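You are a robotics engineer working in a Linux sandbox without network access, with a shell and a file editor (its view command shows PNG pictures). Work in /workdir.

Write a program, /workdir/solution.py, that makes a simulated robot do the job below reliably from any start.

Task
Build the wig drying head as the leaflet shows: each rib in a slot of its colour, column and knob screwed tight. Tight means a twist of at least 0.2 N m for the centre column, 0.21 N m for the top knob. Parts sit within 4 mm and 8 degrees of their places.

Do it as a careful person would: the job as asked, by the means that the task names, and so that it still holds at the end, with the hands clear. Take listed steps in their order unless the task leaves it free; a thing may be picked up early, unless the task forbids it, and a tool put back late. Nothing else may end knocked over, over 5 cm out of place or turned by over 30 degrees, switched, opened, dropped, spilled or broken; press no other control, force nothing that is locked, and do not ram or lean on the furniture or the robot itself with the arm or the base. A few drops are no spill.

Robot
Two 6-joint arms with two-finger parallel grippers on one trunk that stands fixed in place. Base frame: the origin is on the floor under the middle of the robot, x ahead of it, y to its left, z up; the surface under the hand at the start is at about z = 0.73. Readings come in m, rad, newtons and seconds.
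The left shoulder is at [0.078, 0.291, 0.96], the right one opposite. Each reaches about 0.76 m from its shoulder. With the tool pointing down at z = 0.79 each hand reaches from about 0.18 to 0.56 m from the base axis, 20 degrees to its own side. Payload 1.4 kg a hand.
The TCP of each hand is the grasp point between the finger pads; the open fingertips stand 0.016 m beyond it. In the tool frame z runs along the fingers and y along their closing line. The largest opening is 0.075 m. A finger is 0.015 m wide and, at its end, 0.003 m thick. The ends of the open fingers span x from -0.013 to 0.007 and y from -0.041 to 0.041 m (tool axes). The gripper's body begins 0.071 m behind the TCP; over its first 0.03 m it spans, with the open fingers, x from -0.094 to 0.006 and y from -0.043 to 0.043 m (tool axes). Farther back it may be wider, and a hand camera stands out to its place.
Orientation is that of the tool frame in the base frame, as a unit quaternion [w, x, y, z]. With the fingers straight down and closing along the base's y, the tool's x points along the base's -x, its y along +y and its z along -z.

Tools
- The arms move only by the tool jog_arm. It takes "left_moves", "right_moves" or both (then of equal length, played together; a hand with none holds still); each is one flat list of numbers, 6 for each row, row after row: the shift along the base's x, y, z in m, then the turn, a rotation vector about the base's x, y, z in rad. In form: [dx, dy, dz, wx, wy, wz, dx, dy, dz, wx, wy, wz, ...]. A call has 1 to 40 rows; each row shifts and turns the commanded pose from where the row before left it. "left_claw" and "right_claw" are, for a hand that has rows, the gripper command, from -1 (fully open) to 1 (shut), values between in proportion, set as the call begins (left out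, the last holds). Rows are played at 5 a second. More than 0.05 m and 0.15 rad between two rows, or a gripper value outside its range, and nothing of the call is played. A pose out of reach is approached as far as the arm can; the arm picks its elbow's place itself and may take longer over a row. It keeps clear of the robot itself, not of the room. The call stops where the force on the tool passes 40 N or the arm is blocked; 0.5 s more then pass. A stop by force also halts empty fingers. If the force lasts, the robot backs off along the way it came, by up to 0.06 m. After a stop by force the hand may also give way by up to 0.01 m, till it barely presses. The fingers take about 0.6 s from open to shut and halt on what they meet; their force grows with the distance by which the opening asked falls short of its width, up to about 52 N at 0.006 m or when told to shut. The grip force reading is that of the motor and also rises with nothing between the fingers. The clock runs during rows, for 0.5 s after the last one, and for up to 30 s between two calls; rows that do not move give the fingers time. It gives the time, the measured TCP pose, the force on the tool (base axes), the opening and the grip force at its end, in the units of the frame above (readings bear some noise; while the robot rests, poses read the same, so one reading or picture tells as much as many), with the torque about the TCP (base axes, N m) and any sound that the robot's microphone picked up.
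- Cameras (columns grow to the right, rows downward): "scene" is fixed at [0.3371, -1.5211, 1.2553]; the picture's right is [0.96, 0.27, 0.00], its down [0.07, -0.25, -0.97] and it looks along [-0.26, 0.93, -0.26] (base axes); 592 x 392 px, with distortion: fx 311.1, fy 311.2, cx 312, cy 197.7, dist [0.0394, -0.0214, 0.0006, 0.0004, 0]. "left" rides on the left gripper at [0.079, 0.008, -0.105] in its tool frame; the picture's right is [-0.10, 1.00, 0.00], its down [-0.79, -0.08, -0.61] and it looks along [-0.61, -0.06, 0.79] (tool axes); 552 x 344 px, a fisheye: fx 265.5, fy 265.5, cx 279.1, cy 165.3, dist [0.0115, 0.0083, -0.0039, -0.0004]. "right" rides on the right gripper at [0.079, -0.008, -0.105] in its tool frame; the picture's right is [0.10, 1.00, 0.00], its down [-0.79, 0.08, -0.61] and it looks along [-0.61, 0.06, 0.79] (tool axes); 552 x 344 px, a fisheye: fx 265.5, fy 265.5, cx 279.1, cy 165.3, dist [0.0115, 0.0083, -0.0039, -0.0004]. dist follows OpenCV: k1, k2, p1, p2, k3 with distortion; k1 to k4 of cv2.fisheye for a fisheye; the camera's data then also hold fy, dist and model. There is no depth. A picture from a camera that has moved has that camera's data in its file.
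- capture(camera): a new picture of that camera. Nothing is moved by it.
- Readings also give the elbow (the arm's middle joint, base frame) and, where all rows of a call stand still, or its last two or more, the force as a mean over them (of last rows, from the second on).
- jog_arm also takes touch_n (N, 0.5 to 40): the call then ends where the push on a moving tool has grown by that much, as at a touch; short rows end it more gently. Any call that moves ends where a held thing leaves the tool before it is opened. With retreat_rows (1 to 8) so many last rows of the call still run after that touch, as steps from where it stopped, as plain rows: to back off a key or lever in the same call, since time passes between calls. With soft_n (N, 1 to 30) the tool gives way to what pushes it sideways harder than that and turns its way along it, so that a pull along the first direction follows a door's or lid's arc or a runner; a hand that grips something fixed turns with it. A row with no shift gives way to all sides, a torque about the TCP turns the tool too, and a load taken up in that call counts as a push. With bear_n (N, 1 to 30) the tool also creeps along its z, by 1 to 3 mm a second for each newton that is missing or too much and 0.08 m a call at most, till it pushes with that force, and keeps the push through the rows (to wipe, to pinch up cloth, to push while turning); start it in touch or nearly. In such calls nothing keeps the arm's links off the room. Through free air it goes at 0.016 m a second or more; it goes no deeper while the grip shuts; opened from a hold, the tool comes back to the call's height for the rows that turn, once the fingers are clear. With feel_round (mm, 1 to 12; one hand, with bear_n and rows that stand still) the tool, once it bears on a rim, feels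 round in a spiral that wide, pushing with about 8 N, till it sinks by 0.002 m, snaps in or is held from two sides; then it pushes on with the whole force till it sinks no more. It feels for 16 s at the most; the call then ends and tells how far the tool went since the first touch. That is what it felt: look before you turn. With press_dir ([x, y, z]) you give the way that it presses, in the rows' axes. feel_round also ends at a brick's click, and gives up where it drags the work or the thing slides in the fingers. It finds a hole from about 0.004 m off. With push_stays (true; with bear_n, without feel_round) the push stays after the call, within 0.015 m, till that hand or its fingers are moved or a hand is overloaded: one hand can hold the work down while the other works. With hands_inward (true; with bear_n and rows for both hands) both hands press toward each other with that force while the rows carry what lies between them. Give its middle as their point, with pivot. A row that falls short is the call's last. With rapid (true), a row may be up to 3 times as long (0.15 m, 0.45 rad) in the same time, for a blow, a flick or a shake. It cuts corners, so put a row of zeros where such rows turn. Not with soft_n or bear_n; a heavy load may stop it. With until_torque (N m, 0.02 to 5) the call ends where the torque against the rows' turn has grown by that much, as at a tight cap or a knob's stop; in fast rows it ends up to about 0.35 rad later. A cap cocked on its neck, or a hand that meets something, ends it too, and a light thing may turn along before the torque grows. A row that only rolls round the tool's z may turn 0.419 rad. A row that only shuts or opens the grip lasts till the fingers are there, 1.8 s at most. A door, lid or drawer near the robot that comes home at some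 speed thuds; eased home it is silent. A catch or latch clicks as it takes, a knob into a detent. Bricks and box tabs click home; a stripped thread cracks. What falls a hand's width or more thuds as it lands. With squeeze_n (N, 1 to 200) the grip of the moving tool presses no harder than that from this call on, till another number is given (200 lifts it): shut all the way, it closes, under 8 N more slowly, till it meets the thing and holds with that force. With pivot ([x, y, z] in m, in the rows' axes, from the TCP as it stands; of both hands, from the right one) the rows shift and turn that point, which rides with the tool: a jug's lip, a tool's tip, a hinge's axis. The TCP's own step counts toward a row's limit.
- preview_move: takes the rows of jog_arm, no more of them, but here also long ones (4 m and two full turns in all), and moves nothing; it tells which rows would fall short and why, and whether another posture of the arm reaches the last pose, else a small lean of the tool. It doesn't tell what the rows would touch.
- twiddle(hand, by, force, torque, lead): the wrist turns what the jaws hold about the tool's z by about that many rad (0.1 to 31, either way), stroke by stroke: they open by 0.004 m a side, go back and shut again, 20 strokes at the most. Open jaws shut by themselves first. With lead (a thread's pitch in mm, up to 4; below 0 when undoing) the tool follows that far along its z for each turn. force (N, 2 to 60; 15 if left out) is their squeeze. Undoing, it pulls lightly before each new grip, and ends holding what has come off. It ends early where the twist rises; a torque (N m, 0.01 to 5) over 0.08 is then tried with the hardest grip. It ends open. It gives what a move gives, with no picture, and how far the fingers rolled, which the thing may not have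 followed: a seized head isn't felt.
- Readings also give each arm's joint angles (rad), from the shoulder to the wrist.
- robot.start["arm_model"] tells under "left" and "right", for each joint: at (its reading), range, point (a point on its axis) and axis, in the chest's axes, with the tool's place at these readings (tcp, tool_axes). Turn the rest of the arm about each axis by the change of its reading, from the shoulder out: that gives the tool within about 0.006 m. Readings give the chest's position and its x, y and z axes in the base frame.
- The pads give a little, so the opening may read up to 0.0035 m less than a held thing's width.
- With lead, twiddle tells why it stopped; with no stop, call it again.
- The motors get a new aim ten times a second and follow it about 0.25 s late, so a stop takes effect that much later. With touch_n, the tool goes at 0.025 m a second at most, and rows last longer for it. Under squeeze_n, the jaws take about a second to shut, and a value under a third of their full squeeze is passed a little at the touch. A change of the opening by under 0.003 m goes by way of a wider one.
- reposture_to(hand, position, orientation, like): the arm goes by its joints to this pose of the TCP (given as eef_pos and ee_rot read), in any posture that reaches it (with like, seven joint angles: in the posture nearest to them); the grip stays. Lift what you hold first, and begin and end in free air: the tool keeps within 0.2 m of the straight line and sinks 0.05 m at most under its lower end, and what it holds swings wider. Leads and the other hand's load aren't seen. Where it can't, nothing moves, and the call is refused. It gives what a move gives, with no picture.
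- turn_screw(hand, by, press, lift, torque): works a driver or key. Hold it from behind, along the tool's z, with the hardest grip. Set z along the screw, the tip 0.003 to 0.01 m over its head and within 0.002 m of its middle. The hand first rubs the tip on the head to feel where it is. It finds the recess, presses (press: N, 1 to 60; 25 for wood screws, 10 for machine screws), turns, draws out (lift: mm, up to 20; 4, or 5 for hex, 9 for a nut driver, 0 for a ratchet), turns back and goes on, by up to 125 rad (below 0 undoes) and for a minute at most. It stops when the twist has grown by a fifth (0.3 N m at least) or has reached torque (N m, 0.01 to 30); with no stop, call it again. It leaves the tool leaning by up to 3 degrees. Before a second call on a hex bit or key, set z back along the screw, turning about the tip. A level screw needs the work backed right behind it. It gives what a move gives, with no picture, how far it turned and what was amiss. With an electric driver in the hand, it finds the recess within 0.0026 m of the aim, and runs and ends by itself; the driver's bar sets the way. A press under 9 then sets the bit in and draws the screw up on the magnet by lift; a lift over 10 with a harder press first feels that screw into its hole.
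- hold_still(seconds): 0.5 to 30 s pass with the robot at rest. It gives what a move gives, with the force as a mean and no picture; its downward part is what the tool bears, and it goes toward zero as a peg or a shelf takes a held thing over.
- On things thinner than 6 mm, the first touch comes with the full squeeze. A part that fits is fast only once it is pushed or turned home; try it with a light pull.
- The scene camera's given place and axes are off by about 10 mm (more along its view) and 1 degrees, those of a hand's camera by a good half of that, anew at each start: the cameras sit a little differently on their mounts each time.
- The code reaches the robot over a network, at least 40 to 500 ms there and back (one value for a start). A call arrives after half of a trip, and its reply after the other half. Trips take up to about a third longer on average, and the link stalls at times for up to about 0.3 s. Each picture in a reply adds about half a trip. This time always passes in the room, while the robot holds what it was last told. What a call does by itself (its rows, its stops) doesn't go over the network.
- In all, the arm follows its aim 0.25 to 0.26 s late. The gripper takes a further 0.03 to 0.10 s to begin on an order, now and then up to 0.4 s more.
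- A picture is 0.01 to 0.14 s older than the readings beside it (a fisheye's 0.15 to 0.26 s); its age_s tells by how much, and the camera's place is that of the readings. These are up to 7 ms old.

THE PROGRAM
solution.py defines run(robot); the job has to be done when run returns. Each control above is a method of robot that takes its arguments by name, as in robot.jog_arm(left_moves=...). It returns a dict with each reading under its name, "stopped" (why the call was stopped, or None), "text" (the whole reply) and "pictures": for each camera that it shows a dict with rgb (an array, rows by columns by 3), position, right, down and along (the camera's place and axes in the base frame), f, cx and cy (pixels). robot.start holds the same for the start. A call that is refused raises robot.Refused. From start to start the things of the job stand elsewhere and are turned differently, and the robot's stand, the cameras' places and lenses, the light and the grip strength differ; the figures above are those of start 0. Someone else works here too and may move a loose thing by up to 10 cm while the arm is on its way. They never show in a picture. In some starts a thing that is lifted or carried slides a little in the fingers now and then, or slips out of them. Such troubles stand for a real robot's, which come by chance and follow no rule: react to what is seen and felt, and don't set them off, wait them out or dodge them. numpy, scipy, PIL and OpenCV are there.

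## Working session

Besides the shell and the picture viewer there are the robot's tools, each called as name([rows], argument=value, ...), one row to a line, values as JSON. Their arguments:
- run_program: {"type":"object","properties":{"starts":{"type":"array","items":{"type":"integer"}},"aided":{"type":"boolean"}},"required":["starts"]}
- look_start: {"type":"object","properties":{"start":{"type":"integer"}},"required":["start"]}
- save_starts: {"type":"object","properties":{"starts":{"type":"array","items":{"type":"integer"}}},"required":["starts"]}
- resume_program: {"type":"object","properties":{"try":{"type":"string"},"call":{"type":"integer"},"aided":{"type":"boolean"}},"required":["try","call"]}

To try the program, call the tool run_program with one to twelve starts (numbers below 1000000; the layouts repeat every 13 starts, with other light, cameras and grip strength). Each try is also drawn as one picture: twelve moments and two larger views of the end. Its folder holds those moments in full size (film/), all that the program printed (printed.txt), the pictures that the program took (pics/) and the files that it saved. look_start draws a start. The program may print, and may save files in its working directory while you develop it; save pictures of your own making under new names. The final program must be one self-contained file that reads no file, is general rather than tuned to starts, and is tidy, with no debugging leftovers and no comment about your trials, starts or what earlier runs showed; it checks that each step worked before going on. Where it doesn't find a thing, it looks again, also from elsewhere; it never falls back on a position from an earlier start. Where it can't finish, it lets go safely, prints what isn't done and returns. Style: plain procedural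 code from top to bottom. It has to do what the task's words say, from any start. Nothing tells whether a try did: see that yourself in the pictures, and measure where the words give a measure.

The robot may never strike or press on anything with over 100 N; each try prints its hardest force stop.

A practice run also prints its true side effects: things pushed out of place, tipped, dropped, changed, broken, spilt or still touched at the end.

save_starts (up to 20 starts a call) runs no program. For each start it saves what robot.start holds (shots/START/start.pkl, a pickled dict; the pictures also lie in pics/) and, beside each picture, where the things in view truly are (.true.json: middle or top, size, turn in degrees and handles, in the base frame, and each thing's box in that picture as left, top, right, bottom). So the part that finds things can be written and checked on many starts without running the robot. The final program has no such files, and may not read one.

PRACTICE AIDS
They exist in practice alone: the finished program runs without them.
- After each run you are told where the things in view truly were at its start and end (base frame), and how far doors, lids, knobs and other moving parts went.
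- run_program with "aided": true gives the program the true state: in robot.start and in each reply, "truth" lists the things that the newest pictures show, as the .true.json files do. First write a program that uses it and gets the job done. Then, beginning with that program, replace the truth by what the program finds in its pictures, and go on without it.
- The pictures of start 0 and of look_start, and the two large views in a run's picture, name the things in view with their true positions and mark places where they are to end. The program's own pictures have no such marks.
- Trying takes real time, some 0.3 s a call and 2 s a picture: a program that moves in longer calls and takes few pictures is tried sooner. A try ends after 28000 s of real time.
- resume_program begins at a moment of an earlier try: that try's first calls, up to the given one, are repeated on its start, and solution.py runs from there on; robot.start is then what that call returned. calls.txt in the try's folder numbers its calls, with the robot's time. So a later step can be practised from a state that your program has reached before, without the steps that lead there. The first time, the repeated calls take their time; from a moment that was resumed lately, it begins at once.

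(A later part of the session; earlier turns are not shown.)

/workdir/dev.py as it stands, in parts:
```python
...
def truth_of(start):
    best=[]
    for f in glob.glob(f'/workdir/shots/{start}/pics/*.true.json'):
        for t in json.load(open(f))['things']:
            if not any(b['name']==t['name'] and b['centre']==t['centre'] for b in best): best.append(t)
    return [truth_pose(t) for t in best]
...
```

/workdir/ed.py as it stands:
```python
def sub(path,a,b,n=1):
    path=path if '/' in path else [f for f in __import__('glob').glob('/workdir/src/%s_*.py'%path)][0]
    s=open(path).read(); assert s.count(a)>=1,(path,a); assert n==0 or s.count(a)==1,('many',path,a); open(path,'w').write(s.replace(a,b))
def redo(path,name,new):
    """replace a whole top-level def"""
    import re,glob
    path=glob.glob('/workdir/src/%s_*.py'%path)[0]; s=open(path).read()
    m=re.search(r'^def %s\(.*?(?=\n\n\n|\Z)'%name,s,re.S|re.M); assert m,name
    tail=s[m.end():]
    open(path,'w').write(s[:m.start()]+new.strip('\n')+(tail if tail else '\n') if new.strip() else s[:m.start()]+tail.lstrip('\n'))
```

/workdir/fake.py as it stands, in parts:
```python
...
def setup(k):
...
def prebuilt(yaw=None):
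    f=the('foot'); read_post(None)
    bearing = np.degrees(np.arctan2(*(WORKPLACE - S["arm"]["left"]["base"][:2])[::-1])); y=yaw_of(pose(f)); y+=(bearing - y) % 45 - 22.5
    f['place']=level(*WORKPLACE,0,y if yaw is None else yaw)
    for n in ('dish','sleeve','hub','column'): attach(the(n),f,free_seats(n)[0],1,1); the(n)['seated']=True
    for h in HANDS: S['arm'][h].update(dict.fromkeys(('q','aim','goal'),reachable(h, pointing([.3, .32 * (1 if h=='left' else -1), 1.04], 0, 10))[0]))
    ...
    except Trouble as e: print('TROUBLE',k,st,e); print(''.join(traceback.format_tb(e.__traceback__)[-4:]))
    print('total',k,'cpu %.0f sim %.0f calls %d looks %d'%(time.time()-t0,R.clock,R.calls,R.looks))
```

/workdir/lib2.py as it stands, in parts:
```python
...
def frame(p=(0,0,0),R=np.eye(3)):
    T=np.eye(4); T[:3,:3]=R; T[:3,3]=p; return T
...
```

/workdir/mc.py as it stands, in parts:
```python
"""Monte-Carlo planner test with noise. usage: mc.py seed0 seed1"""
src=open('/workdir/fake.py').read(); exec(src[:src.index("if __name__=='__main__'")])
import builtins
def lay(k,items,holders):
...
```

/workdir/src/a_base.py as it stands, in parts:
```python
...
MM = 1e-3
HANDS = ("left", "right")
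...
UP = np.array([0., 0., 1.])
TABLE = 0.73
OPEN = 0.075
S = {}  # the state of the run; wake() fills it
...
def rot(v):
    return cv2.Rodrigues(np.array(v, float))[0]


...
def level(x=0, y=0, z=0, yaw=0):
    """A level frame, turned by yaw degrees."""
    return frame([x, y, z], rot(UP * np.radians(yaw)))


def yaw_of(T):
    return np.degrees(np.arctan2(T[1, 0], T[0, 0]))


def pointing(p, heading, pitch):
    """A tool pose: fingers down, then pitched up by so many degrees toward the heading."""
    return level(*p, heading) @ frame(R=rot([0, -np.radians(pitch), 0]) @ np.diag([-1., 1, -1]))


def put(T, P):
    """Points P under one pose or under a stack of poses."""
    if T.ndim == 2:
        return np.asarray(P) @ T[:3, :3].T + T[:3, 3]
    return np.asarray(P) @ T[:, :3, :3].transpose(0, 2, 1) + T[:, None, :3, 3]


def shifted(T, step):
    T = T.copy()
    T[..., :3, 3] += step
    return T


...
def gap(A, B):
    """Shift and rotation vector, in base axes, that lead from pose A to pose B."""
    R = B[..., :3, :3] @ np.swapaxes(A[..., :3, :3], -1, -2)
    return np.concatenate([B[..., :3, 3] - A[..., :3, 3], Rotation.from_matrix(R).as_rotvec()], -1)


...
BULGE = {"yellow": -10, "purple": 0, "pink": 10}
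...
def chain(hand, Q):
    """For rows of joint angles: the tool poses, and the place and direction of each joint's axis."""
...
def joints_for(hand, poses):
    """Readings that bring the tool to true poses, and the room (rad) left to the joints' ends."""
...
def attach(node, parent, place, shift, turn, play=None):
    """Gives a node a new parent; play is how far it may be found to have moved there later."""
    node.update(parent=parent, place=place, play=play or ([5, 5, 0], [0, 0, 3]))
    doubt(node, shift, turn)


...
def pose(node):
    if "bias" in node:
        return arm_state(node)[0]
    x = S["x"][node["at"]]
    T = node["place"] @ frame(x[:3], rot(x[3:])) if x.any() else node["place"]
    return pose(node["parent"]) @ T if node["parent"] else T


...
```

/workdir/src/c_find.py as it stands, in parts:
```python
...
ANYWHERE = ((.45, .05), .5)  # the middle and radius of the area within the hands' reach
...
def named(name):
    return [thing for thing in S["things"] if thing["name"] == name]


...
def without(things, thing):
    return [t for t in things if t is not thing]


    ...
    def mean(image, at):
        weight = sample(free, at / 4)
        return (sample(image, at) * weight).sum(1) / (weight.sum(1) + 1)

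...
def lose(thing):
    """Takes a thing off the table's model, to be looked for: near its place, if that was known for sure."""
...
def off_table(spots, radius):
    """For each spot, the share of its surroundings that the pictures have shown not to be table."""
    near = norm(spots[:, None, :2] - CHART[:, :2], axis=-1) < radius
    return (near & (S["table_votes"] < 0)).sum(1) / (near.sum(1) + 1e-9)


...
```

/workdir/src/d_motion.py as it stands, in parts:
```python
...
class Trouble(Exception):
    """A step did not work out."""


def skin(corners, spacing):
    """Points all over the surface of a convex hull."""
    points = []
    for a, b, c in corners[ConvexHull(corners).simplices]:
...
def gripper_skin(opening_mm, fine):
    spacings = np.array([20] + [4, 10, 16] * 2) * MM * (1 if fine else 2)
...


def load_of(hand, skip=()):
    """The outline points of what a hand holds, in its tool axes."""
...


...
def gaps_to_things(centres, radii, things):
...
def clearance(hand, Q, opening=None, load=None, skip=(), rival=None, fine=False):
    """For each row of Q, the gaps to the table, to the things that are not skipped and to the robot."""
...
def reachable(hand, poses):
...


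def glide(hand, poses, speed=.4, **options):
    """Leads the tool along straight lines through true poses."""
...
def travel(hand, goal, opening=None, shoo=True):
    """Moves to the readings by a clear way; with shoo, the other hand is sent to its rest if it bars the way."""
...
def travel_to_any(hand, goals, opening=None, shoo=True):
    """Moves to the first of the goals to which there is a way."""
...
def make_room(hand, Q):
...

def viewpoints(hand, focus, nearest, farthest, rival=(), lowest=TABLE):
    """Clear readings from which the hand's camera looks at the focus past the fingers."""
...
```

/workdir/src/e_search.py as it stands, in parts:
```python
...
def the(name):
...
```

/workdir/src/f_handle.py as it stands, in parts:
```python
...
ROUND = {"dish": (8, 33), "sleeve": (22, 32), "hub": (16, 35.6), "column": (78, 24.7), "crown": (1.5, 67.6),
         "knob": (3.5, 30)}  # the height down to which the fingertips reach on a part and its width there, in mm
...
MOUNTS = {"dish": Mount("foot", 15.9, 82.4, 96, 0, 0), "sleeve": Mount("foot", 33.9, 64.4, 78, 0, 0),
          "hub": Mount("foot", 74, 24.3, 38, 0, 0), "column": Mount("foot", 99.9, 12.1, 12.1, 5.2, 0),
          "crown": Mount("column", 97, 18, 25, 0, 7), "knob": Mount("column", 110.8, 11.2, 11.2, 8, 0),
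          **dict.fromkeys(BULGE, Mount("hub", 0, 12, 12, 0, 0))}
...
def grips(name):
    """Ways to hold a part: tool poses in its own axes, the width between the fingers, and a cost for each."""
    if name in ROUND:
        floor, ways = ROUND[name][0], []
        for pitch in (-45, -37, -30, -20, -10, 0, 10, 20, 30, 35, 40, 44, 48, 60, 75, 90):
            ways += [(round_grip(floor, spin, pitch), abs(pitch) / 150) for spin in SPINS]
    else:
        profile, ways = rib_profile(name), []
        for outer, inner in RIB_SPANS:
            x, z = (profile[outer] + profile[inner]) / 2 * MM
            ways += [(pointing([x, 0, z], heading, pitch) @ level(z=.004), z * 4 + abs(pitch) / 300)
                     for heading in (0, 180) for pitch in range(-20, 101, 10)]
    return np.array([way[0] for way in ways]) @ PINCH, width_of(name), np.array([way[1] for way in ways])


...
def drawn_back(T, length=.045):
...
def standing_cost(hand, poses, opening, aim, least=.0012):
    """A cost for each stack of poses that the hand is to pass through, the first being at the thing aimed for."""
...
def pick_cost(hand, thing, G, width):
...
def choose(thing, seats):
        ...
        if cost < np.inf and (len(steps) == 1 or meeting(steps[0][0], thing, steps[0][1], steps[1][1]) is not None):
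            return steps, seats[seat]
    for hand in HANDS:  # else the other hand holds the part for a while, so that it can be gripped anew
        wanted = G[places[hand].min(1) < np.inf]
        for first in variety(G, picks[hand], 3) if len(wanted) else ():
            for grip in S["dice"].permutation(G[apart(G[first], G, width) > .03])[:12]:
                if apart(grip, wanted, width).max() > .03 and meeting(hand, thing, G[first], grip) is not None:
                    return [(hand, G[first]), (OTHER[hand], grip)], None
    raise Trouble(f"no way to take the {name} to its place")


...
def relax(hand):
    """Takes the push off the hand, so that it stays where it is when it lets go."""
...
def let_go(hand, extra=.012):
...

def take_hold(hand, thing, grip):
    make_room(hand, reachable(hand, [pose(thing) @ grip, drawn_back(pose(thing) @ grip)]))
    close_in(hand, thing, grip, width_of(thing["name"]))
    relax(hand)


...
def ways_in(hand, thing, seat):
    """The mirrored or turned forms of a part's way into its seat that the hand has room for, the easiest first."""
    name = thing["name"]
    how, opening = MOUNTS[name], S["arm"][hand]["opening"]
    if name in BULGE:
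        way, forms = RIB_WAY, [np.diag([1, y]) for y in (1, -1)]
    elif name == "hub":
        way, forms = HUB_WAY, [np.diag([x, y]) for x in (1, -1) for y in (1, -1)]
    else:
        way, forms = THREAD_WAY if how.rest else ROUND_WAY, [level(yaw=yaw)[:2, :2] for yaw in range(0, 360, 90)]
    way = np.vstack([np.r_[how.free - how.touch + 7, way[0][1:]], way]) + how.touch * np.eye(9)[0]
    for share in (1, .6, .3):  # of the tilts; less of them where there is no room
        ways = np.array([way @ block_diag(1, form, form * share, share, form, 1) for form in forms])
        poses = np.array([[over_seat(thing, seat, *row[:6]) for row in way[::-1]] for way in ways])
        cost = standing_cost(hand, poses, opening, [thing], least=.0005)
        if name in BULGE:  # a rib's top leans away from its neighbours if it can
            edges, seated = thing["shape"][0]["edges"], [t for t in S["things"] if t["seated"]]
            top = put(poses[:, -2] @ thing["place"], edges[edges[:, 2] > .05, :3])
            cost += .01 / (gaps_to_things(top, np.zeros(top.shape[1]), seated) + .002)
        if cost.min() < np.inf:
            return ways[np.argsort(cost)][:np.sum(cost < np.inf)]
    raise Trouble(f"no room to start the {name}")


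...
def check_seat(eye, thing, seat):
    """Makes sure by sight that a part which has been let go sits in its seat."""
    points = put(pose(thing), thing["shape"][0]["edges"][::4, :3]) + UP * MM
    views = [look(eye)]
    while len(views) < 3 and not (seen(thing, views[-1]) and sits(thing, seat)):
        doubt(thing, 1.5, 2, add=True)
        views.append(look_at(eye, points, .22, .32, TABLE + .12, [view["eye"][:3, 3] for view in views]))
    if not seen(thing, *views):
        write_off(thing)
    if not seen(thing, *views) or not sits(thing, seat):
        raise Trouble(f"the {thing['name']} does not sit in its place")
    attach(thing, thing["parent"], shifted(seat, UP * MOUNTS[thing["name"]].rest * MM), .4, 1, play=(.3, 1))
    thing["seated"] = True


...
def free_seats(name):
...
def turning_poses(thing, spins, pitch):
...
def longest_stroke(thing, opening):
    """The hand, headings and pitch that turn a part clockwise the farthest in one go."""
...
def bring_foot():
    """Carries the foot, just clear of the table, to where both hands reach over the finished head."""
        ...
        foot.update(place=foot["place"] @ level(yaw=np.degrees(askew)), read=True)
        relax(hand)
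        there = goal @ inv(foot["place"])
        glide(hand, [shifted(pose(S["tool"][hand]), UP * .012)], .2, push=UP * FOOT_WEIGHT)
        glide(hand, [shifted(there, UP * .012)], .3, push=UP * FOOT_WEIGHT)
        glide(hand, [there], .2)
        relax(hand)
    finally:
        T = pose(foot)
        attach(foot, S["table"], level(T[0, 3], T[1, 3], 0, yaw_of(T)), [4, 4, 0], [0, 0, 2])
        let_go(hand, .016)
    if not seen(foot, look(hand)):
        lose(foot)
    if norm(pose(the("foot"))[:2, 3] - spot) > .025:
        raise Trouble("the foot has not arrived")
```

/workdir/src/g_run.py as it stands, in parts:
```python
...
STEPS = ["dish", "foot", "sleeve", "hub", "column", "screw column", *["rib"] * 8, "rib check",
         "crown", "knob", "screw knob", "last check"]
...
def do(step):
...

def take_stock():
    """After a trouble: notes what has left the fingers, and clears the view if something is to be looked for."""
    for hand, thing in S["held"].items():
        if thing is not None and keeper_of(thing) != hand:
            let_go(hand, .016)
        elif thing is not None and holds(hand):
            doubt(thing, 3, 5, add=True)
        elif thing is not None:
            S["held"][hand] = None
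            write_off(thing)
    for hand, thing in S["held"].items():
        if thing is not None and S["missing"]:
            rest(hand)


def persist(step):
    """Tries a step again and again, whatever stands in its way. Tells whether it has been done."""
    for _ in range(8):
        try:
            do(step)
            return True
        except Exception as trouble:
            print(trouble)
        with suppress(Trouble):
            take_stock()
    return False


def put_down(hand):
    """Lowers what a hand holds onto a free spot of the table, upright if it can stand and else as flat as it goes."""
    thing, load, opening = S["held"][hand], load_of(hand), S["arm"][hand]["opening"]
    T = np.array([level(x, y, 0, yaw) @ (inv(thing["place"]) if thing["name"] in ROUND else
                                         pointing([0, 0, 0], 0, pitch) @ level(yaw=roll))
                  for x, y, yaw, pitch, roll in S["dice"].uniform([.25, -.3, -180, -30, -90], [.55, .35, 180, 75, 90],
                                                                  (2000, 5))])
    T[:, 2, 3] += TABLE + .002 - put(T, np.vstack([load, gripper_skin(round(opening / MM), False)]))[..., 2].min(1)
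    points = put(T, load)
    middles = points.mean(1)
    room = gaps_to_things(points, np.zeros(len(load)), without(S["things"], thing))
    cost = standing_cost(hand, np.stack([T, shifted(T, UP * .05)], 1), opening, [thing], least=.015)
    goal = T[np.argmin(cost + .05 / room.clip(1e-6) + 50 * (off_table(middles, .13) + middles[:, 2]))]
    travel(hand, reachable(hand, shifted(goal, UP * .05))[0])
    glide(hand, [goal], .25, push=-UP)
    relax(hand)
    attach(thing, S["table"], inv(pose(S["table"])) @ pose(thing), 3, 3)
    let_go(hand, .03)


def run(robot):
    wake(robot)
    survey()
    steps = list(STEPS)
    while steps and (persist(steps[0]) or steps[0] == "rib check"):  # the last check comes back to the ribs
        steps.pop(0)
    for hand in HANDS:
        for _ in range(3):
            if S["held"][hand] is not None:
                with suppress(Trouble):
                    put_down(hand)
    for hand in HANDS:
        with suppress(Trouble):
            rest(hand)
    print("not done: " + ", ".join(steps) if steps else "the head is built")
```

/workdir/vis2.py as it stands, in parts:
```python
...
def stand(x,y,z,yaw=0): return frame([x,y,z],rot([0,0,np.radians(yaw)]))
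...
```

View /workdir/v/a.png

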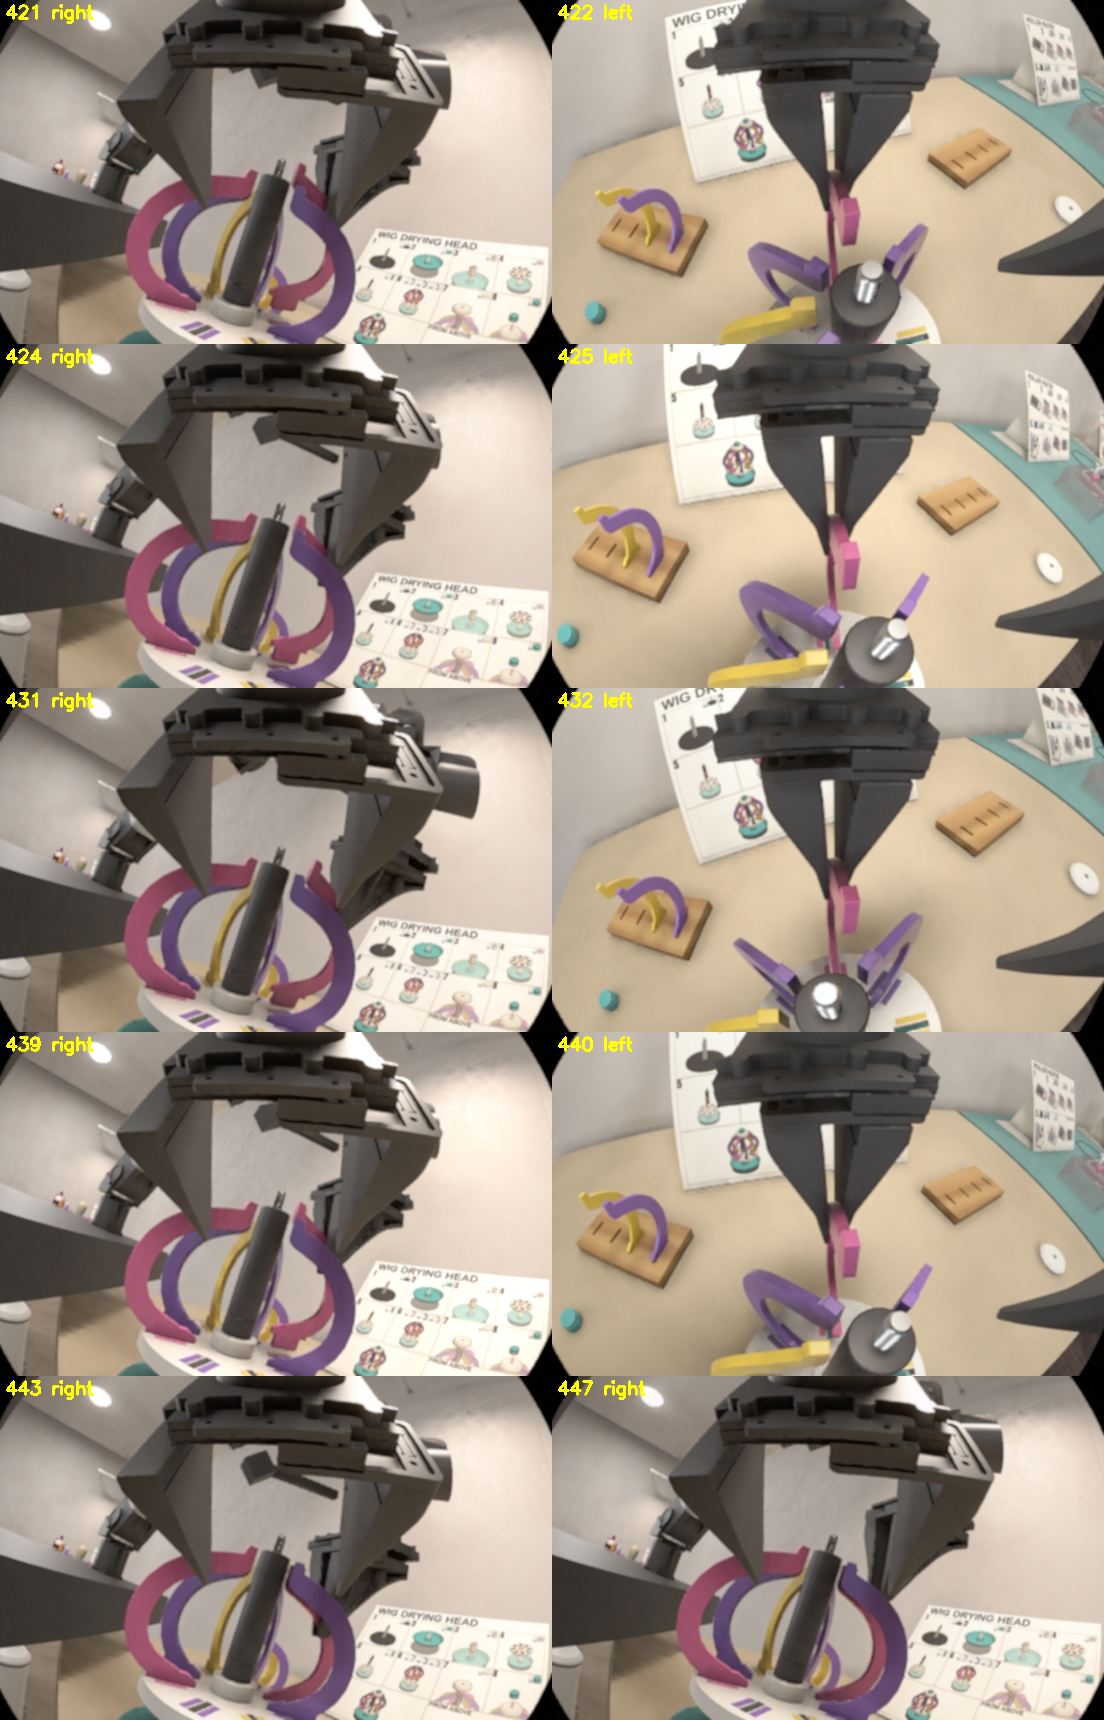

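```bash
cd /workdir && grep -n "def off_table" -A8 src/*.py; grep -n "def new_thing" -A8 src/*.py; grep -n "def lose" -A12 src/*.py;  grep -n "def overlaps" -A8 src/*.py; grep -n "def read_holder" -A32 src/*.py | cut -d- -f3-; grep -h "not where it was" runs/0[3-4]*/printed.txt | sed 's/.*the /the /' | sort | uniq -c
```

```text
src/c_find.py:192:def off_table(spots, radius):
src/c_find.py-193-    """For each spot, the share of its surroundings that the pictures have shown not to be table."""
src/c_find.py-194-    near = norm(spots[:, None, :2] - CHART[:, :2], axis=-1) < radius
src/c_find.py-195-    return (near & (S["table_votes"] < 0)).sum(1) / (near.sum(1) + 1e-9)
src/c_find.py-196-
src/c_find.py-197-
src/c_find.py-198-def post_score(view, foot, yaw, solids):
src/c_find.py-199-    """How well the view's edges bear out the foot's flat post, turned by yaw from its model."""
src/c_find.py-200-    probe = dict(parent=foot, place=level(yaw=yaw), at=foot["at"])
src/c_find.py:14:def new_thing(name, parent, place, shift=0, turn=0):
src/c_find.py-15-    return new_node(parent, place, shift, turn, name=name, shape=S["shapes"][name], support=None, proof=[],
src/c_find.py-16-                    play=(1, 3), area=ANYWHERE, known=False, read=False, seated=False, failed=[])
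src/c_find.py-17-
src/c_find.py-18-
src/c_find.py-19-def without(things, thing):
src/c_find.py-20-    return [t for t in things if t is not thing]
src/c_find.py-21-
src/c_find.py-22-
src/c_find.py:151:def lose(thing):
src/c_find.py-152-    """Takes a thing off the table's model, to be looked for: near its place, if that was known for sure."""
src/c_find.py-153-    if not any(t is thing for t in S["things"]):
src/c_find.py-154-        return
src/c_find.py-155-    sure = thing["known"]
src/c_find.py-156-    S["things"] = [t for t in S["things"] if t is not thing and (sure or not rides_on(t, thing))]
src/c_find.py-157-    S["missing"].append(thing)
src/c_find.py-158-    thing.update(area=(pose(thing)[:2, 3], .14) if sure else ANYWHERE, proof=[], support=None,
src/c_find.py-159-                 read=sure and thing["read"] and thing["name"] == "holder")
src/c_find.py-160-
src/c_find.py-161-
src/c_find.py-162-def look(hand):
src/c_find.py-163-    """Takes a picture, corrects the filter by it and keeps count of the things on the table."""
src/c_find.py:65:def overlaps(thing):
src/c_find.py-66-    middle = put(pose(thing), thing["shape"][0]["corners"].mean(0))
src/c_find.py-67-    return any(distance(t["shape"][0], put(inv(pose(t)), middle * [1, 1, 0] + UP * (TABLE + .002))) < .012
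src/c_find.py-68-               for t in S["things"] if t["parent"] is S["table"] and t is not thing)
src/c_find.py-69-
src/c_find.py-70-
src/c_find.py-71-def turn_by_marks(view, hub, lead):
src/c_find.py-72-    """Turns the hub's model, with the foot if it sits there, if its marks would lie on their colours better by lead."""
src/c_find.py-73-    spots = np.array([(r, y, 12) for r in (43, 50, 57) for y in (-6, 6)]) * MM
src/c_find.py:113:def read_holder(view, holder):
    """Adds the ribs that stand in a holder, if the view tells their colours and the way they face."""
    readings = []
    for yaw in (0, 180):
        solids, ribs = obstacles_to_sight(), []
        slots = [level(0, y * MM, 6 * MM, yaw) @ level(-4 * MM) for y in (-67.5, -22.5, 22.5, 67.5)]
        for slot in sorted(slots, key=lambda T: norm((pose(holder) @ T - view["eye"])[:3, 3])):
            probe, scores = dict(parent=holder, place=slot, at=holder["at"]), []
            for colour in BULGE:
                edge = outline(view, probe, S["shapes"][colour], solids + [(pose(probe), S["shapes"][colour][0])])
                scores.append((match_roughly(view, edge, 1.5)["score"] * min(1, edge["weight"].sum() / 40), colour))
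            (second, _), (best, colour) = sorted(scores)[1:]
            ribs.append((best - max(second, 0), colour, slot))
            solids.append((pose(probe), S["shapes"][colour][0]))
        readings.append((sum(rib[0] for rib in ribs), ribs))
    (worse, _), (better, ribs) = sorted(readings, key=lambda r: r[0])
    if better > worse + .3 and min(rib[0] for rib in ribs) > .15:
        S["things"] += [new_thing(colour, holder, slot, .4, 1) for _, colour, slot in ribs]
        holder["read"] = True
    else:  # its long sides fit even if it is taken to stand too far along them
        doubt(holder, [5, 20, 0], [0, 0, 2], add=True)


def discover(view):
    """Adds the missing things that the view shows."""
    known, before = len(S["things"]), S["P"].copy()
    for thing in S["missing"]:
        claim(view, thing)
    for _ in range(2 * (len(S["things"]) > known)):  # once more all together, counting the view only once
        S["P"] = before.copy()
        for thing in S["things"][known:]:
            doubt(thing, [60, 60, 0], [0, 0, 10])
        accept(fit(view, S["things"], widest=6))
      5 the crown is not where it was
      3 the dish is not where it was
     16 the foot is not where it was
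      3 the hub is not where it was
      1 the knob is not where it was
      6 the purple is not where it was
     10 the sleeve is not where it was
      1 the yellow is not where it was
```

```bash
cd /workdir && python3 - <<'E'
from ed import *
sub('d','''    """A step did not work out."""
''','''    """A step did not work out."""


class Cramped(Trouble):
    """The arms have no room for a step as things stand."""
''')
sub('f','raise Trouble(f"no way to take the {name} to its place")','raise Cramped(f"no way to take the {name} to its place")')
sub('f','raise Trouble(f"no room to start the {name}")','raise Cramped(f"no room to start the {name}")')
sub('f','''                     for heading in (0, 180) for pitch in range(-20, 101, 10)]
''','''                     for heading in (0, 180) for pitch in range(-20, 101, 10)]
        ways += [(pointing([0, 0, .012], 0, pitch), 1) for pitch in range(100, 261, 20)]  # by the tab, in passing
''')
sub('f','''    take_hold(hand, thing, grip)
    glide(hand, [shifted(pose(S["tool"][hand]), UP * .024)], .25)''','''    take_hold(hand, thing, grip)
    thing["home"] = pose(thing)[:2, 3]
    glide(hand, [shifted(pose(S["tool"][hand]), UP * .024)], .25)''')
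sub('c','play=(1, 3), area=ANYWHERE, known=False, read=False, seated=False, failed=[])','play=(1, 3), area=ANYWHERE, home=ANYWHERE[0], known=False, read=False, seated=False, failed=[])')
redo('g','put_down','')
sub('g','''def take_stock():''','''def put_down(hand):
    """Lowers what a hand holds onto a free spot of the table: a round part where it stood if it can, a rib flat."""
    thing, load, opening = S["held"][hand], load_of(hand), S["arm"][hand]["opening"]
    stands = thing["name"] in ROUND
    spots = S["dice"].uniform([.25, -.3, -180, -30, -90], [.55, .35, 180, 75, 90], (2000, 5))
    spots[:200 * stands, :2] = thing["home"]
    T = np.array([level(x, y, 0, yaw) @ (inv(thing["place"]) if stands else pointing(0, 0, pitch) @ level(yaw=roll))
                  for x, y, yaw, pitch, roll in spots])
    T[:, 2, 3] += TABLE + .002 - put(T, np.vstack([load, gripper_skin(round(opening / MM), False)]))[..., 2].min(1)
    points = put(T, load)
    middles = points.mean(1)
    cost = standing_cost(hand, np.stack([T, shifted(T, UP * .05)], 1), opening, [thing], least=.01)
    cost += .05 / gaps_to_things(points, np.zeros(len(load)), without(S["things"], thing)).clip(1e-6)
    if stands:
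        cost += 50 * (off_table(middles, .04) + norm(middles[:, :2] - thing["home"], axis=1))
    else:
        cost += 50 * (off_table(middles, .13) + middles[:, 2])
    goal = T[np.argmin(cost)]
    readings = reachable(hand, [shifted(goal, UP * .05), goal])
    make_room(hand, readings)
    travel(hand, readings[0])
    glide(hand, [goal], .25, push=-UP)
    relax(hand)
    if stands:
        stand_on_table(thing)
    else:
        attach(thing, S["table"], inv(pose(S["table"])) @ pose(thing), 3, 3)
    let_go(hand, .03)


def ease():
    """Where there is no room for a step: sets a round part down to be gripped anew, and brings the foot nearer."""
    for hand, thing in S["held"].items():
        if thing is not None and thing["name"] in ROUND:
            put_down(hand)
    if not any(sleeve["seated"] for sleeve in named("sleeve")):
        bring_foot()


def take_stock():''')
redo('g','persist','''
def persist(step):
    """Tries a step again and again, whatever stands in its way. Tells whether it has been done."""
    for _ in range(10):
        try:
            do(step)
            return True
        except Exception as trouble:
            print(trouble)
            cramped = isinstance(trouble, Cramped)
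        with suppress(Trouble):
            take_stock()
            if cramped:
                ease()
    return False
''')
redo('e','write_off','''
def stand_on_table(thing):
    T = pose(thing)
    attach(thing, S["table"], level(T[0, 3], T[1, 3], 0, yaw_of(T)), [4, 4, 0], [0, 0, 2])


def write_off(thing):
    """Notes that a part has fallen somewhere near where it was last."""
    stand_on_table(thing)
    lose(thing)
    thing.update(area=(pose(thing)[:2, 3], .25), failed=[])
''')
sub('f','''        T = pose(foot)
        attach(foot, S["table"], level(T[0, 3], T[1, 3], 0, yaw_of(T)), [4, 4, 0], [0, 0, 2])
''','''        stand_on_table(foot)
''')
E
grep -n "^ANYWHERE" src/*.py
cat >> mc.py <<'E'
RAD=dict(foot=.072,dish=.08,sleeve=.016,hub=.071,crown=.034,column=.013,knob=.015)
def cloud(n,x,y,yaw):
    if n in RAD: a=np.arange(40)*np.pi/20; P=np.vstack([np.c_[np.cos(a),np.sin(a),0*a]*RAD[n]*s for s in (1,.75,.5,.25)])
    else: P=np.array([(u,v,0) for u in np.linspace(-.045,.045,10) for v in np.linspace(-.09,.09,19)])
    return put(level(x,y,0,yaw),P)
def on_table(P):   # front edge of the table as seen in the runs
    return (P[:,0]>.16).all() and ((P[:,:2]-[.254,.158])@[.82,.57]>-.125).all()
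def draw_layout(rng):
    B=dict(foot=([.45,.03,-95],[.485,.07,-15]),dish=([.25,.158,0],[.256,.175,0]),hub=([.47,-.172,-90],[.5,-.14,-20]),L=([.34,.27,2],[.41,.38,70]),R=([.65,-.15,0],[.745,-.105,65]),
      sleeve=([.18,.25,0],[.28,.345,0]),crown=([.6,-.345,0],[.73,-.27,0]),column=([.5,-.345,0],[.55,-.27,0]),knob=([.175,.325,0],[.3,.47,0]))
    def free(it,n,g): return all(cKDTree(cloud(m,*it[m])).query(cloud(n,*it[n]))[0].min()>g for m in it if m!=n)
    it={}
    for n,b in B.items():
        while True:
            it[n]=rng.uniform(*b)
            if free(it,n,.03): break
    n=rng.choice(os.environ.get('MOVE','foot foot foot dish sleeve hub crown column knob').split()); old=it[n]
    while True:
        a=rng.uniform(0,7); it[n]=old+np.r_[np.cos(a),np.sin(a),0]*rng.uniform(.04,.1)
        if free(it,n,.02) and on_table(cloud(n,*it[n])): break
    new=it[n]; it[n]=old
    return it,n,new
def mc(seed,verbose=False):
    global print
    rng=np.random.default_rng(seed); it,moved,new=draw_layout(rng); log=[]
    print=builtins.print if verbose else (lambda *a,**k: log.append(str(a[0])[:40]) if isinstance(a[0],Exception) else None)
    def ribs(x,y,yaw,names): return [(n,*put(level(x,y,0,yaw),[(-4+BULGE[n]/2+1.45)*MM,v*MM,0])[:2],yaw) for n,v in zip(names,(-67.5,-22.5,22.5,67.5))]
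    R=lay(seed%13,{n:v for n,v in it.items() if n in RAD},[ribs(*it['L'],['purple','yellow','pink','purple']),ribs(*it['R'],['pink','purple','yellow','purple'])])
    for h in HANDS:
        a=S['arm'][h]; a['bias']=rng.multivariate_normal(np.zeros(6),S['P'][a['at'],a['at']])
    R.rng=rng; R.moved=(the(moved) if moved in RAD else named('holder')[moved=='R'],new); R.late=moved=='foot' and rng.random()<.7
    if not R.late: shove()
    t0=time.time(); steps=list(STEPS)
    while steps and (steps[0].endswith('check') or persist(steps[0])): steps.pop(0)
    builtins.print(seed,'FAIL '+steps[0] if steps else 'ok',moved,new[:2].round(3).tolist(),'cpu %.0f'%(time.time()-t0),log[:6],flush=True)
def shove():
    t,new=S['robot'].moved; t['place']=level(new[0],new[1],0,yaw_of(t['place'])); S['robot'].late=False
_ci2=close_in
def close_in(hand,thing,grip,width):
    _ci2(hand,thing,grip,width); R=S['robot']
    if not hasattr(R,'rng'): return
    if R.late: shove()
    if thing['name']!='foot':
        k=3 if R.rng.random()<.06 else 1
        thing['place']=frame(R.rng.normal(0,[.0015*k,.0003,.0015*k]),rot(np.radians(R.rng.normal(0,[1,1.5*k,1]))))@thing['place']
_st=stand_on_table
def stand_on_table(t):
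    _st(t); R=S['robot']
    if hasattr(R,'rng') and t['name']=='foot':
        t['place']=shifted(t['place'],np.r_[R.rng.normal([.006,.003],.005),0])@level(yaw=R.rng.normal(-2,2))
if os.environ.get('FAST','1')=='1':
    def watch(observer,thing,readings):
        travel_to_any(observer,viewpoints(observer,pose(thing)[:3,3],.19,.3,readings),OPEN,shoo=False)
if __name__=='__main__' and sys.argv[0]=='mc.py':
    if len(sys.argv)==2: mc(int(sys.argv[1]),True)
    else:
        for seed in range(*map(int,sys.argv[1:])): mc(seed)
E
(timeout 560 python3 mc.py 0 100 2 > v/mc0.txt 2>&1 &) ; timeout 560 python3 mc.py 1 100 2 > v/mc1.txt 2>&1; cat v/mc0.txt v/mc1.txt | cut -c1-230
```

```text
src/c_find.py:6:ANYWHERE = ((.45, .05), .5)  # the middle and radius of the area within the hands' reach
0 ok column [0.513, -0.373] cpu 36 []
2 ok hub [0.509, -0.139] cpu 35 []
4 FAIL rib sleeve [0.188, 0.433] cpu 15 ['no way to take the pink to its place', 'no way to take the pink to its place', 'no way to take the pink to its place', 'no way to take the pink to its place', 'no way to take the pink to i
6 FAIL crown crown [0.762, -0.312] cpu 38 ['no way to take the crown to its place', 'no way to take the crown to its place', 'no way to take the crown to its place', 'no way to take the crown to its place', 'no way to take the cro
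8 FAIL rib foot [0.538, 0.103] cpu 16 ['no way to take the pink to its place', 'no way to take the pink to its place', 'no way to take the pink to its place', 'no way to take the pink to its place', 'no way to take the pink to its
10 ok foot [0.467, 0.129] cpu 36 []
12 FAIL screw knob foot [0.518, 0.015] cpu 47 ["out of the left arm's reach", "out of the left arm's reach", "out of the left arm's reach", "out of the left arm's reach", "out of the left arm's reach", "out of the left arm's reach
14 ok hub [0.514, -0.196] cpu 39 []
16 ok dish [0.266, 0.092] cpu 36 []
18 FAIL rib foot [0.527, 0.051] cpu 18 ['no way to take the pink to its place', 'no way to take the pink to its place', 'no way to take the pink to its place', 'no way to take the pink to its place', 'no way to take the pink to it
20 ok foot [0.411, 0.075] cpu 33 []
22 ok column [0.488, -0.302] cpu 35 []
24 FAIL rib sleeve [0.235, 0.412] cpu 15 ['no way to take the pink to its place', 'no way to take the pink to its place', 'no way to take the pink to its place', 'no way to take the pink to its place', 'no way to take the pink to 
26 ok crown [0.679, -0.274] cpu 31 []
28 FAIL rib dish [0.27, 0.067] cpu 16 ['no way to take the pink to its place', 'no way to take the pink to its place', 'no way to take the pink to its place', 'no way to take the pink to its place', 'no way to take the pink to its
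30 ok foot [0.499, 0.135] cpu 37 []
32 ok hub [0.557, -0.133] cpu 32 []
34 FAIL rib hub [0.472, -0.176] cpu 15 ['no way to take the pink to its place', 'no way to take the pink to its place', 'no way to take the pink to its place', 'no way to take the pink to its place', 'no way to take the pink to it
1 FAIL screw knob dish [0.262, 0.076] cpu 43 ["out of the left arm's reach", "out of the left arm's reach", "out of the left arm's reach", "out of the left arm's reach", "out of the left arm's reach", "out of the left arm's reach"
3 ok hub [0.421, -0.141] cpu 35 []
5 ok column [0.604, -0.279] cpu 33 []
7 ok foot [0.465, 0.106] cpu 37 []
9 ok foot [0.483, 0.125] cpu 35 []
11 ok hub [0.519, -0.178] cpu 37 []
13 ok foot [0.474, -0.003] cpu 32 []
15 ok foot [0.434, 0.092] cpu 39 []
17 ok foot [0.538, 0.081] cpu 36 []
19 ok foot [0.428, 0.038] cpu 36 []
21 FAIL rib knob [0.266, 0.478] cpu 16 ['no way to take the pink to its place', 'no way to take the pink to its place', 'no way to take the pink to its place', 'no way to take the pink to its place', 'no way to take the pink to it
23 FAIL screw knob foot [0.549, 0.079] cpu 42 ["out of the left arm's reach", "out of the left arm's reach", "out of the left arm's reach", "out of the left arm's reach", "out of the left arm's reach", "out of the left arm's reach
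25 ok column [0.533, -0.37] cpu 35 []
27 ok crown [0.738, -0.291] cpu 36 []
29 ok foot [0.449, 0.106] cpu 40 []
```

```bash
cd /workdir && cat > m2.py <<'E'
exec(open('/workdir/mc.py').read())
for s in (4,8,18,21,24,28,34): builtins.print(s,draw_layout(np.random.default_rng(s))[0]['R']*[1e3,1e3,1])
for k in range(20):
    try: tr=truth_of(k)
    except Exception: continue
    r=[(n,T) for n,T in tr if n in BULGE and T[1,3]<.1]
    builtins.print(k,np.mean([T[:2,3] for n,T in r],0)*1e3,round(yaw_of(r[0][1])),[ (n,T[:2,3]*1e3) for n,T in tr if n=='crown'])
E
python3 m2.py; cat > m3.py <<'E'
exec(open('/workdir/mc.py').read())
def persist(step):
    try: do(step); return True
    except Trouble as e: builtins.print(e,''.join(traceback.format_tb(e.__traceback__)[-4:])); return False
mc(int(sys.argv[1]))
E
python3 m3.py 1
```

```text
4 [ 690.9  -114.5    63.97]
8 [ 707.41 -120.89   59.24]
18 [ 736.2  -110.01   61.64]
21 [ 744.31 -140.57   55.5 ]
24 [ 739.58 -148.61   52.19]
28 [ 727.59 -146.73   62.57]
34 [ 722.29 -141.96   56.45]
0 [ 738.44 -108.24] 43 [('crown', array([ 660., -273.]))]
1 [ 690.08 -119.6 ] 36 [('crown', array([ 675., -329.]))]
2 [ 670.67 -124.22] 42 [('crown', array([ 714., -309.]))]
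3 [ 712.26 -134.56] 47 [('crown', array([ 603., -322.]))]
4 [ 710.86 -109.67] 17 [('crown', array([ 636., -301.]))]
5 [ 696.36 -108.9 ] 16 [('crown', array([ 648., -334.]))]
6 [ 711.09 -116.85] 14 [('crown', array([ 682., -328.]))]
7 [ 684.8  -135.56] 34 [('crown', array([ 637., -344.]))]
8 [ 703.22 -126.78] 45 [('crown', array([ 655., -298.]))]
9 [ 685.23 -118.73] 58 [('crown', array([ 726., -301.]))]
10 [ 668.05 -148.55] 2 [('crown', array([ 670., -338.]))]
11 [ 682.96 -159.97] 57 [('crown', array([ 601., -309.]))]
12 [ 651.88 -131.22] 19 [('crown', array([ 702., -321.]))]
out of the left arm's reach   File "/workdir/m3.py", line 3, in persist
    try: do(step); return True
         ~~^^^^^^
  File "/workdir/src/g_run.py", line 25, in do
    screw_home(the(step.split()[1]))
    ~~~~~~~~~~^^^^^^^^^^^^^^^^^^^^^^
  File "/workdir/src/f_handle.py", line 623, in screw_home
    travel(hand, reachable(hand, drawn_back(start, .035))[0], opening)
                 ~~~~~~~~~^^^^^^^^^^^^^^^^^^^^^^^^^^^^^^^
  File "/workdir/src/d_motion.py", line 170, in reachable
    raise Trouble(f"out of the {hand} arm's reach")

1 FAIL screw knob dish [0.262, 0.076] cpu 35 []
numpy/_core/fromnumeric.py:3860: RuntimeWarning: Mean of empty slice.
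  return _methods._mean(a, axis=axis, dtype=dtype,
numpy/_core/_methods.py:144: RuntimeWarning: invalid value encountered in scalar divide
  ret = ret.dtype.type(ret / rcount)
Traceback (most recent call last):
  File "/workdir/m2.py", line 7, in <module>
    builtins.print(k,np.mean([T[:2,3] for n,T in r],0)*1e3,round(yaw_of(r[0][1])),[ (n,T[:2,3]*1e3) for n,T in tr if n=='crown'])
                                                                        ~^^^
IndexError: list index out of range
```

```bash
cd /workdir && cat > m4.py <<'E'
exec(open('/workdir/mc.py').read())
rng=np.random.default_rng(0); G,w,_=grips('pink')
for k in range(13):
    R=setup(k); a=S['arm']['right']; P=S['P'][a['at'],a['at']].copy(); prebuilt()
    pink=[t for t in named('pink') if pose(t)[1,3]<.1][0]; n=[]; m=[]; Gc,wc,_=grips('crown')
    for i in range(40):
        a['bias']=rng.multivariate_normal(np.zeros(6),P); n.append((pick_cost('right',pink,G,w)<np.inf).sum())
        if i<10: m.append((pick_cost('right',the('crown'),Gc,wc)<np.inf).sum())
    print(k,'pink',np.sort(n)[[0,1,2,4,20]],'crown',np.sort(m)[[0,5]])
print(a['low'],a['high'])
R=setup(0); pink=[t for t in named('pink') if pose(t)[1,3]<.1][0]
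for k in (0,9):
  R=setup(k); pink=[t for t in named('pink') if pose(t)[1,3]<.1][0]
  Q,room=joints_for('right',pose(pink)@G); c=pick_cost('right',pink,G,w)
  for i in np.flatnonzero(room>-.3): print(k,i//26,i%26//13,i%13*10-20,Q[i],round(room[i],2),round(c[i],2))
E
python3 m4.py
```

```text
0 pink [3 3 3 3 3] crown [33 33]
1 pink [15 15 15 15 15] crown [24 24]
2 pink [16 16 16 16 16] crown [ 8 11]
3 pink [7 7 7 8 8] crown [59 59]
4 pink [17 17 17 17 17] crown [43 43]
5 pink [18 18 18 18 18] crown [37 38]
6 pink [17 17 17 17 17] crown [22 22]
7 pink [17 17 17 17 17] crown [41 42]
8 pink [8 8 8 8 8] crown [35 35]
9 pink [5 5 5 5 6] crown [4 5]
10 pink [23 23 23 23 24] crown [28 29]
11 pink [6 6 6 6 6] crown [59 63]
12 pink [21 22 22 22 22] crown [13 13]
[-2.58 -1.54  0.03 -1.54  0.03 -2.06] [3.02 2.06 3.05 1.54 3.11 2.06]
0 3 0 90 [ 0.05  1.63  0.42 -0.48  0.87  0.  ] -0.08 inf
0 4 0 80 [ 0.04  1.41  0.66 -0.27  0.87 -0.15] 0.16 1.18
0 4 0 90 [ 0.03  1.46  0.75 -0.64  0.85  0.  ] 0.25 inf
0 4 0 100 [ 0.02  1.62  0.63 -0.9   0.85  0.15] 0.13 inf
0 5 0 70 [ 0.04  1.41  0.47  0.14  0.91 -0.29] -0.03 inf
0 5 0 80 [ 0.03  1.33  0.81 -0.33  0.86 -0.15] 0.31 0.94
0 5 0 90 [ 0.01  1.38  0.88 -0.7   0.83  0.  ] 0.38 1.24
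0 5 0 100 [ 0.01  1.52  0.79 -0.98  0.84  0.16] 0.29 inf
9 3 0 80 [ 0.02  1.47  0.56 -0.14  0.6  -0.26] 0.06 2.03
9 3 0 90 [ 0.01  1.53  0.64 -0.6   0.56 -0.  ] 0.14 1.84
9 4 0 80 [-0.01  1.36  0.74 -0.21  0.58 -0.27] 0.24 1.05
9 4 0 90 [-0.02  1.43  0.81 -0.67  0.54 -0.  ] 0.31 1.07
9 4 0 100 [-0.03  1.64  0.6  -1.01  0.56  0.29] 0.1 inf
9 5 0 70 [-0.    1.38  0.5   0.3   0.65 -0.5 ] -0.0 inf
9 5 0 80 [-0.02  1.3   0.83 -0.23  0.56 -0.28] 0.33 0.92
9 5 0 90 [-0.04  1.38  0.9  -0.7   0.52 -0.  ] 0.4 0.93
9 5 0 100 [-0.05  1.57  0.73 -1.07  0.54  0.3 ] 0.23 inf
```

```bash
cd /workdir && cat > m5.py <<'E'
exec(open('/workdir/mc.py').read())
STEPS=[]
G,w,_=grips('pink')
for s in (4,8,18,24,34):
  mc(s); print=builtins.print; prebuilt(); pink=[t for t in named('pink') if pose(t)[1,3]<.1][0]; print(pose(pink)[:2,3]*1e3)
  Q,room=joints_for('right',pose(pink)@G); c=pick_cost('right',pink,G,w); r2=joints_for('right',drawn_back(pose(pink)@G))[1]; r3=joints_for('right',shifted(pose(pink)@G,UP*.022))[1]
  for i in np.flatnonzero(room>0): print(' ',i//26,i%26//13,i%13*10-20,Q[i],np.array([room[i],r2[i],r3[i],c[i]]),clearance('right',Q[i],.021,fine=True)[0]*1e3)
E
python3 m5.py
```

```text
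4 ok sleeve [0.188, 0.433] cpu 0 []
[ 749.79 -147.71]
8 ok foot [0.538, 0.103] cpu 0 []
[ 763.36 -158.85]
18 ok foot [0.527, 0.051] cpu 0 []
[ 793.7 -145.6]
24 ok sleeve [0.235, 0.412] cpu 0 []
[ 790.46 -193.15]
34 ok hub [0.472, -0.176] cpu 0 []
[ 776.33 -182.6 ]
```

```bash
cd /workdir && cat > m6.py <<'E'
exec(open('/workdir/mc.py').read())
STEPS=[]
G,w,_=grips('pink')
from scipy.optimize import least_squares
for s in (4,8,18,24,34):
  mc(s); print=builtins.print; prebuilt(); pink=[t for t in named('pink') if pose(t)[1,3]<.1][0]; print(pose(pink)[:3,3]*1e3,yaw_of(pose(pink)))
  Q,room=joints_for('right',pose(pink)@G)
  for i in (5*26+10,5*26+11,4*26+10):
    T=pose(pink)@G[i]; r=least_squares(lambda q:gap(chain('right',q[None])[0][0],T),[0,1.3,.83,-.23,.56,-.28])
    print('  ',Q[i],room[i],r.x,round(r.cost,8))
E
python3 m6.py
```

```text
4 ok sleeve [0.188, 0.433] cpu 0 []
[ 749.79 -147.71  735.5 ] 63.96994499552289
   [-0.04  1.63  0.13  0.22  0.45 -0.34] -1.0 [-0.03  1.58  0.24  0.15  0.46 -0.36] 6.12e-06
   [-0.05  1.6   0.42 -0.44  0.4   0.02] -0.07902180606222581 [-0.04  1.59  0.44 -0.47  0.41 -0.  ] 0.0
   [-0.02  1.58  0.27  0.12  0.46 -0.33] -1.0 [-0.01  1.6   0.24  0.12  0.48 -0.35] 3.368e-05
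8 ok foot [0.538, 0.103] cpu 0 []
[ 763.36 -158.85  735.5 ] 59.238164729154065
   [-0.07  1.61  0.17  0.11  0.53 -0.28] -1.0 [-0.03  1.59  0.24  0.09  0.53 -0.3 ] 1.79e-06
   [-0.08  1.58  0.44 -0.47  0.48  0.03] -0.0602667999841055 [-0.05  1.58  0.48 -0.48  0.49  0.  ] 0.0
   [-0.05  1.53  0.37 -0.01  0.54 -0.27] -1.0 [-0.02  1.6   0.24  0.07  0.55 -0.29] 2.882e-05
18 ok foot [0.527, 0.051] cpu 0 []
[ 793.7 -145.6  735.5] 61.64085732154623
   [-0.04  1.54  0.32  0.02  0.49 -0.3 ] -1.0 [-0.01  1.59  0.24  0.1   0.51 -0.31] 0.00076413
   [-0.06  1.53  0.55 -0.53  0.45 -0.  ] -1.0 [-0.03  1.68  0.24 -0.35  0.47 -0.  ] 0.00055808
   [-0.03  1.56  0.32 -0.    0.51 -0.29] -1.0 [ 0.    1.6   0.24  0.07  0.53 -0.3 ] 0.00099047
24 ok sleeve [0.235, 0.412] cpu 0 []
[ 790.46 -193.15  735.5 ] 52.19109797158631
   [-0.11  1.51  0.31  0.04  0.62 -0.25] -1.0 [-0.07  1.59  0.24  0.04  0.62 -0.25] 5.137e-05
   [-0.13  1.74  0.04 -0.22  0.59 -0.  ] -1.0 [-0.08  1.69  0.24 -0.36  0.58 -0.  ] 1.162e-05
   [-0.1   1.68 -0.    0.18  0.64 -0.24] -1.0 [-0.05  1.61  0.24  0.02  0.63 -0.24] 0.00014218
34 ok hub [0.472, -0.176] cpu 0 []
[ 776.33 -182.6   735.5 ] 56.451595991471194
   [-0.06  1.53  0.34 -0.01  0.54 -0.27] -1.0 [-0.06  1.59  0.24  0.08  0.55 -0.29] 2.966e-05
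   [-0.08  1.67  0.24 -0.38  0.5   0.01] -1.0 [-0.08  1.69  0.24 -0.36  0.51 -0.  ] 2.45e-06
   [-0.05  1.57  0.28  0.02  0.55 -0.27] -1.0 [-0.05  1.6   0.24  0.06  0.57 -0.28] 9.281e-05
```

```bash
cd /workdir && cat > m7.py <<'E'
exec(open('/workdir/mc.py').read())
STEPS=[]
for s in (1,12,23,2,3,5,7,9):
  mc(s); print=builtins.print; prebuilt(); the('foot')['place'][:2,3]+=[.008,.003]
  for n in ('crown','knob'): attach(the(n),the('column'),shifted(free_seats(n)[0],UP*MOUNTS[n].rest*MM),1,1); the(n)['seated']=True
  h,spins,pitch=longest_stroke(the('knob'),.052)
  for b in (0,.035): print('  ',joints_for(h,drawn_back(turning_poses(the('knob'),spins,pitch),b))[1][::2])
  print(joints_for(h,drawn_back(turning_poses(the('knob'),spins,pitch),b))[0][0])
E
python3 m7.py
```

```text
1 ok dish [0.262, 0.076] cpu 0 []
   stroke left [  72 -144] 0
   [0.14 0.18 0.16 0.14 0.11 0.09 0.08 0.07 0.08 0.09 0.1  0.12 0.14 0.17]
   [ 0.05  0.03  0.01 -0.01 -0.04 -0.06 -0.08 -0.09 -0.09 -0.08 -0.05 -0.03 -0.    0.02]
[0.66 0.36 1.35 1.48 1.61 1.92]
12 ok foot [0.518, 0.015] cpu 0 []
   stroke left [  72 -144] 0
   [0.09 0.18 0.16 0.13 0.11 0.09 0.08 0.07 0.07 0.08 0.1  0.12 0.14 0.16]
   [ 0.05  0.03  0.01 -0.02 -0.04 -0.06 -0.08 -0.09 -0.09 -0.08 -0.06 -0.03 -0.01  0.02]
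[0.68 0.33 1.33 1.49 1.59 1.96]
23 ok foot [0.549, 0.079] cpu 0 []
   stroke left [  72 -144] 7
   [0.06 0.1  0.13 0.15 0.18 0.2  0.21 0.21 0.21 0.2  0.19 0.17 0.14 0.12]
   [-0.08 -0.05 -0.02  0.01  0.03  0.05  0.07  0.07  0.07  0.06  0.05  0.03 -0.   -0.03]
[0.82 0.44 1.26 1.61 1.75 2.01]
2 ok hub [0.509, -0.139] cpu 0 []
   stroke left [  72 -144] 0
   [0.17 0.22 0.2  0.18 0.16 0.14 0.13 0.12 0.12 0.13 0.15 0.17 0.19 0.21]
   [ 0.1   0.08  0.06  0.03  0.01 -0.02 -0.04 -0.04 -0.04 -0.03 -0.01  0.01  0.04  0.06]
[0.68 0.32 1.37 1.44 1.55 1.89]
3 ok hub [0.421, -0.141] cpu 0 []
   stroke left [  72 -144] 0
   [0.1  0.19 0.17 0.15 0.13 0.11 0.09 0.09 0.09 0.1  0.12 0.14 0.16 0.18]
   [ 0.07  0.05  0.03  0.   -0.03 -0.05 -0.07 -0.08 -0.07 -0.06 -0.04 -0.02  0.01  0.03]
[0.67 0.31 1.38 1.47 1.59 1.96]
5 ok column [0.604, -0.279] cpu 0 []
   stroke left [  72 -144] 0
   [0.13 0.21 0.19 0.16 0.14 0.12 0.11 0.1  0.1  0.11 0.13 0.15 0.17 0.19]
   [ 0.08  0.06  0.04  0.01 -0.01 -0.03 -0.05 -0.06 -0.06 -0.05 -0.03 -0.    0.02  0.05]
[0.65 0.29 1.38 1.46 1.6  1.93]
7 ok foot [0.465, 0.106] cpu 0 []
   stroke left [  72 -144] 0
   [0.13 0.24 0.22 0.2  0.18 0.16 0.15 0.14 0.14 0.15 0.17 0.19 0.21 0.23]
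   [ 0.12  0.1   0.08  0.05  0.03  0.   -0.01 -0.02 -0.02 -0.01  0.01  0.04  0.06  0.09]
[0.69 0.3  1.37 1.42 1.59 1.93]
9 ok foot [0.483, 0.125] cpu 0 []
   stroke left [  72 -144] 0
   [0.1  0.2  0.18 0.16 0.13 0.11 0.1  0.09 0.1  0.11 0.12 0.14 0.16 0.19]
   [ 0.07  0.05  0.03  0.01 -0.02 -0.04 -0.06 -0.07 -0.07 -0.06 -0.03 -0.01  0.02  0.04]
[0.69 0.32 1.32 1.46 1.59 1.96]
```

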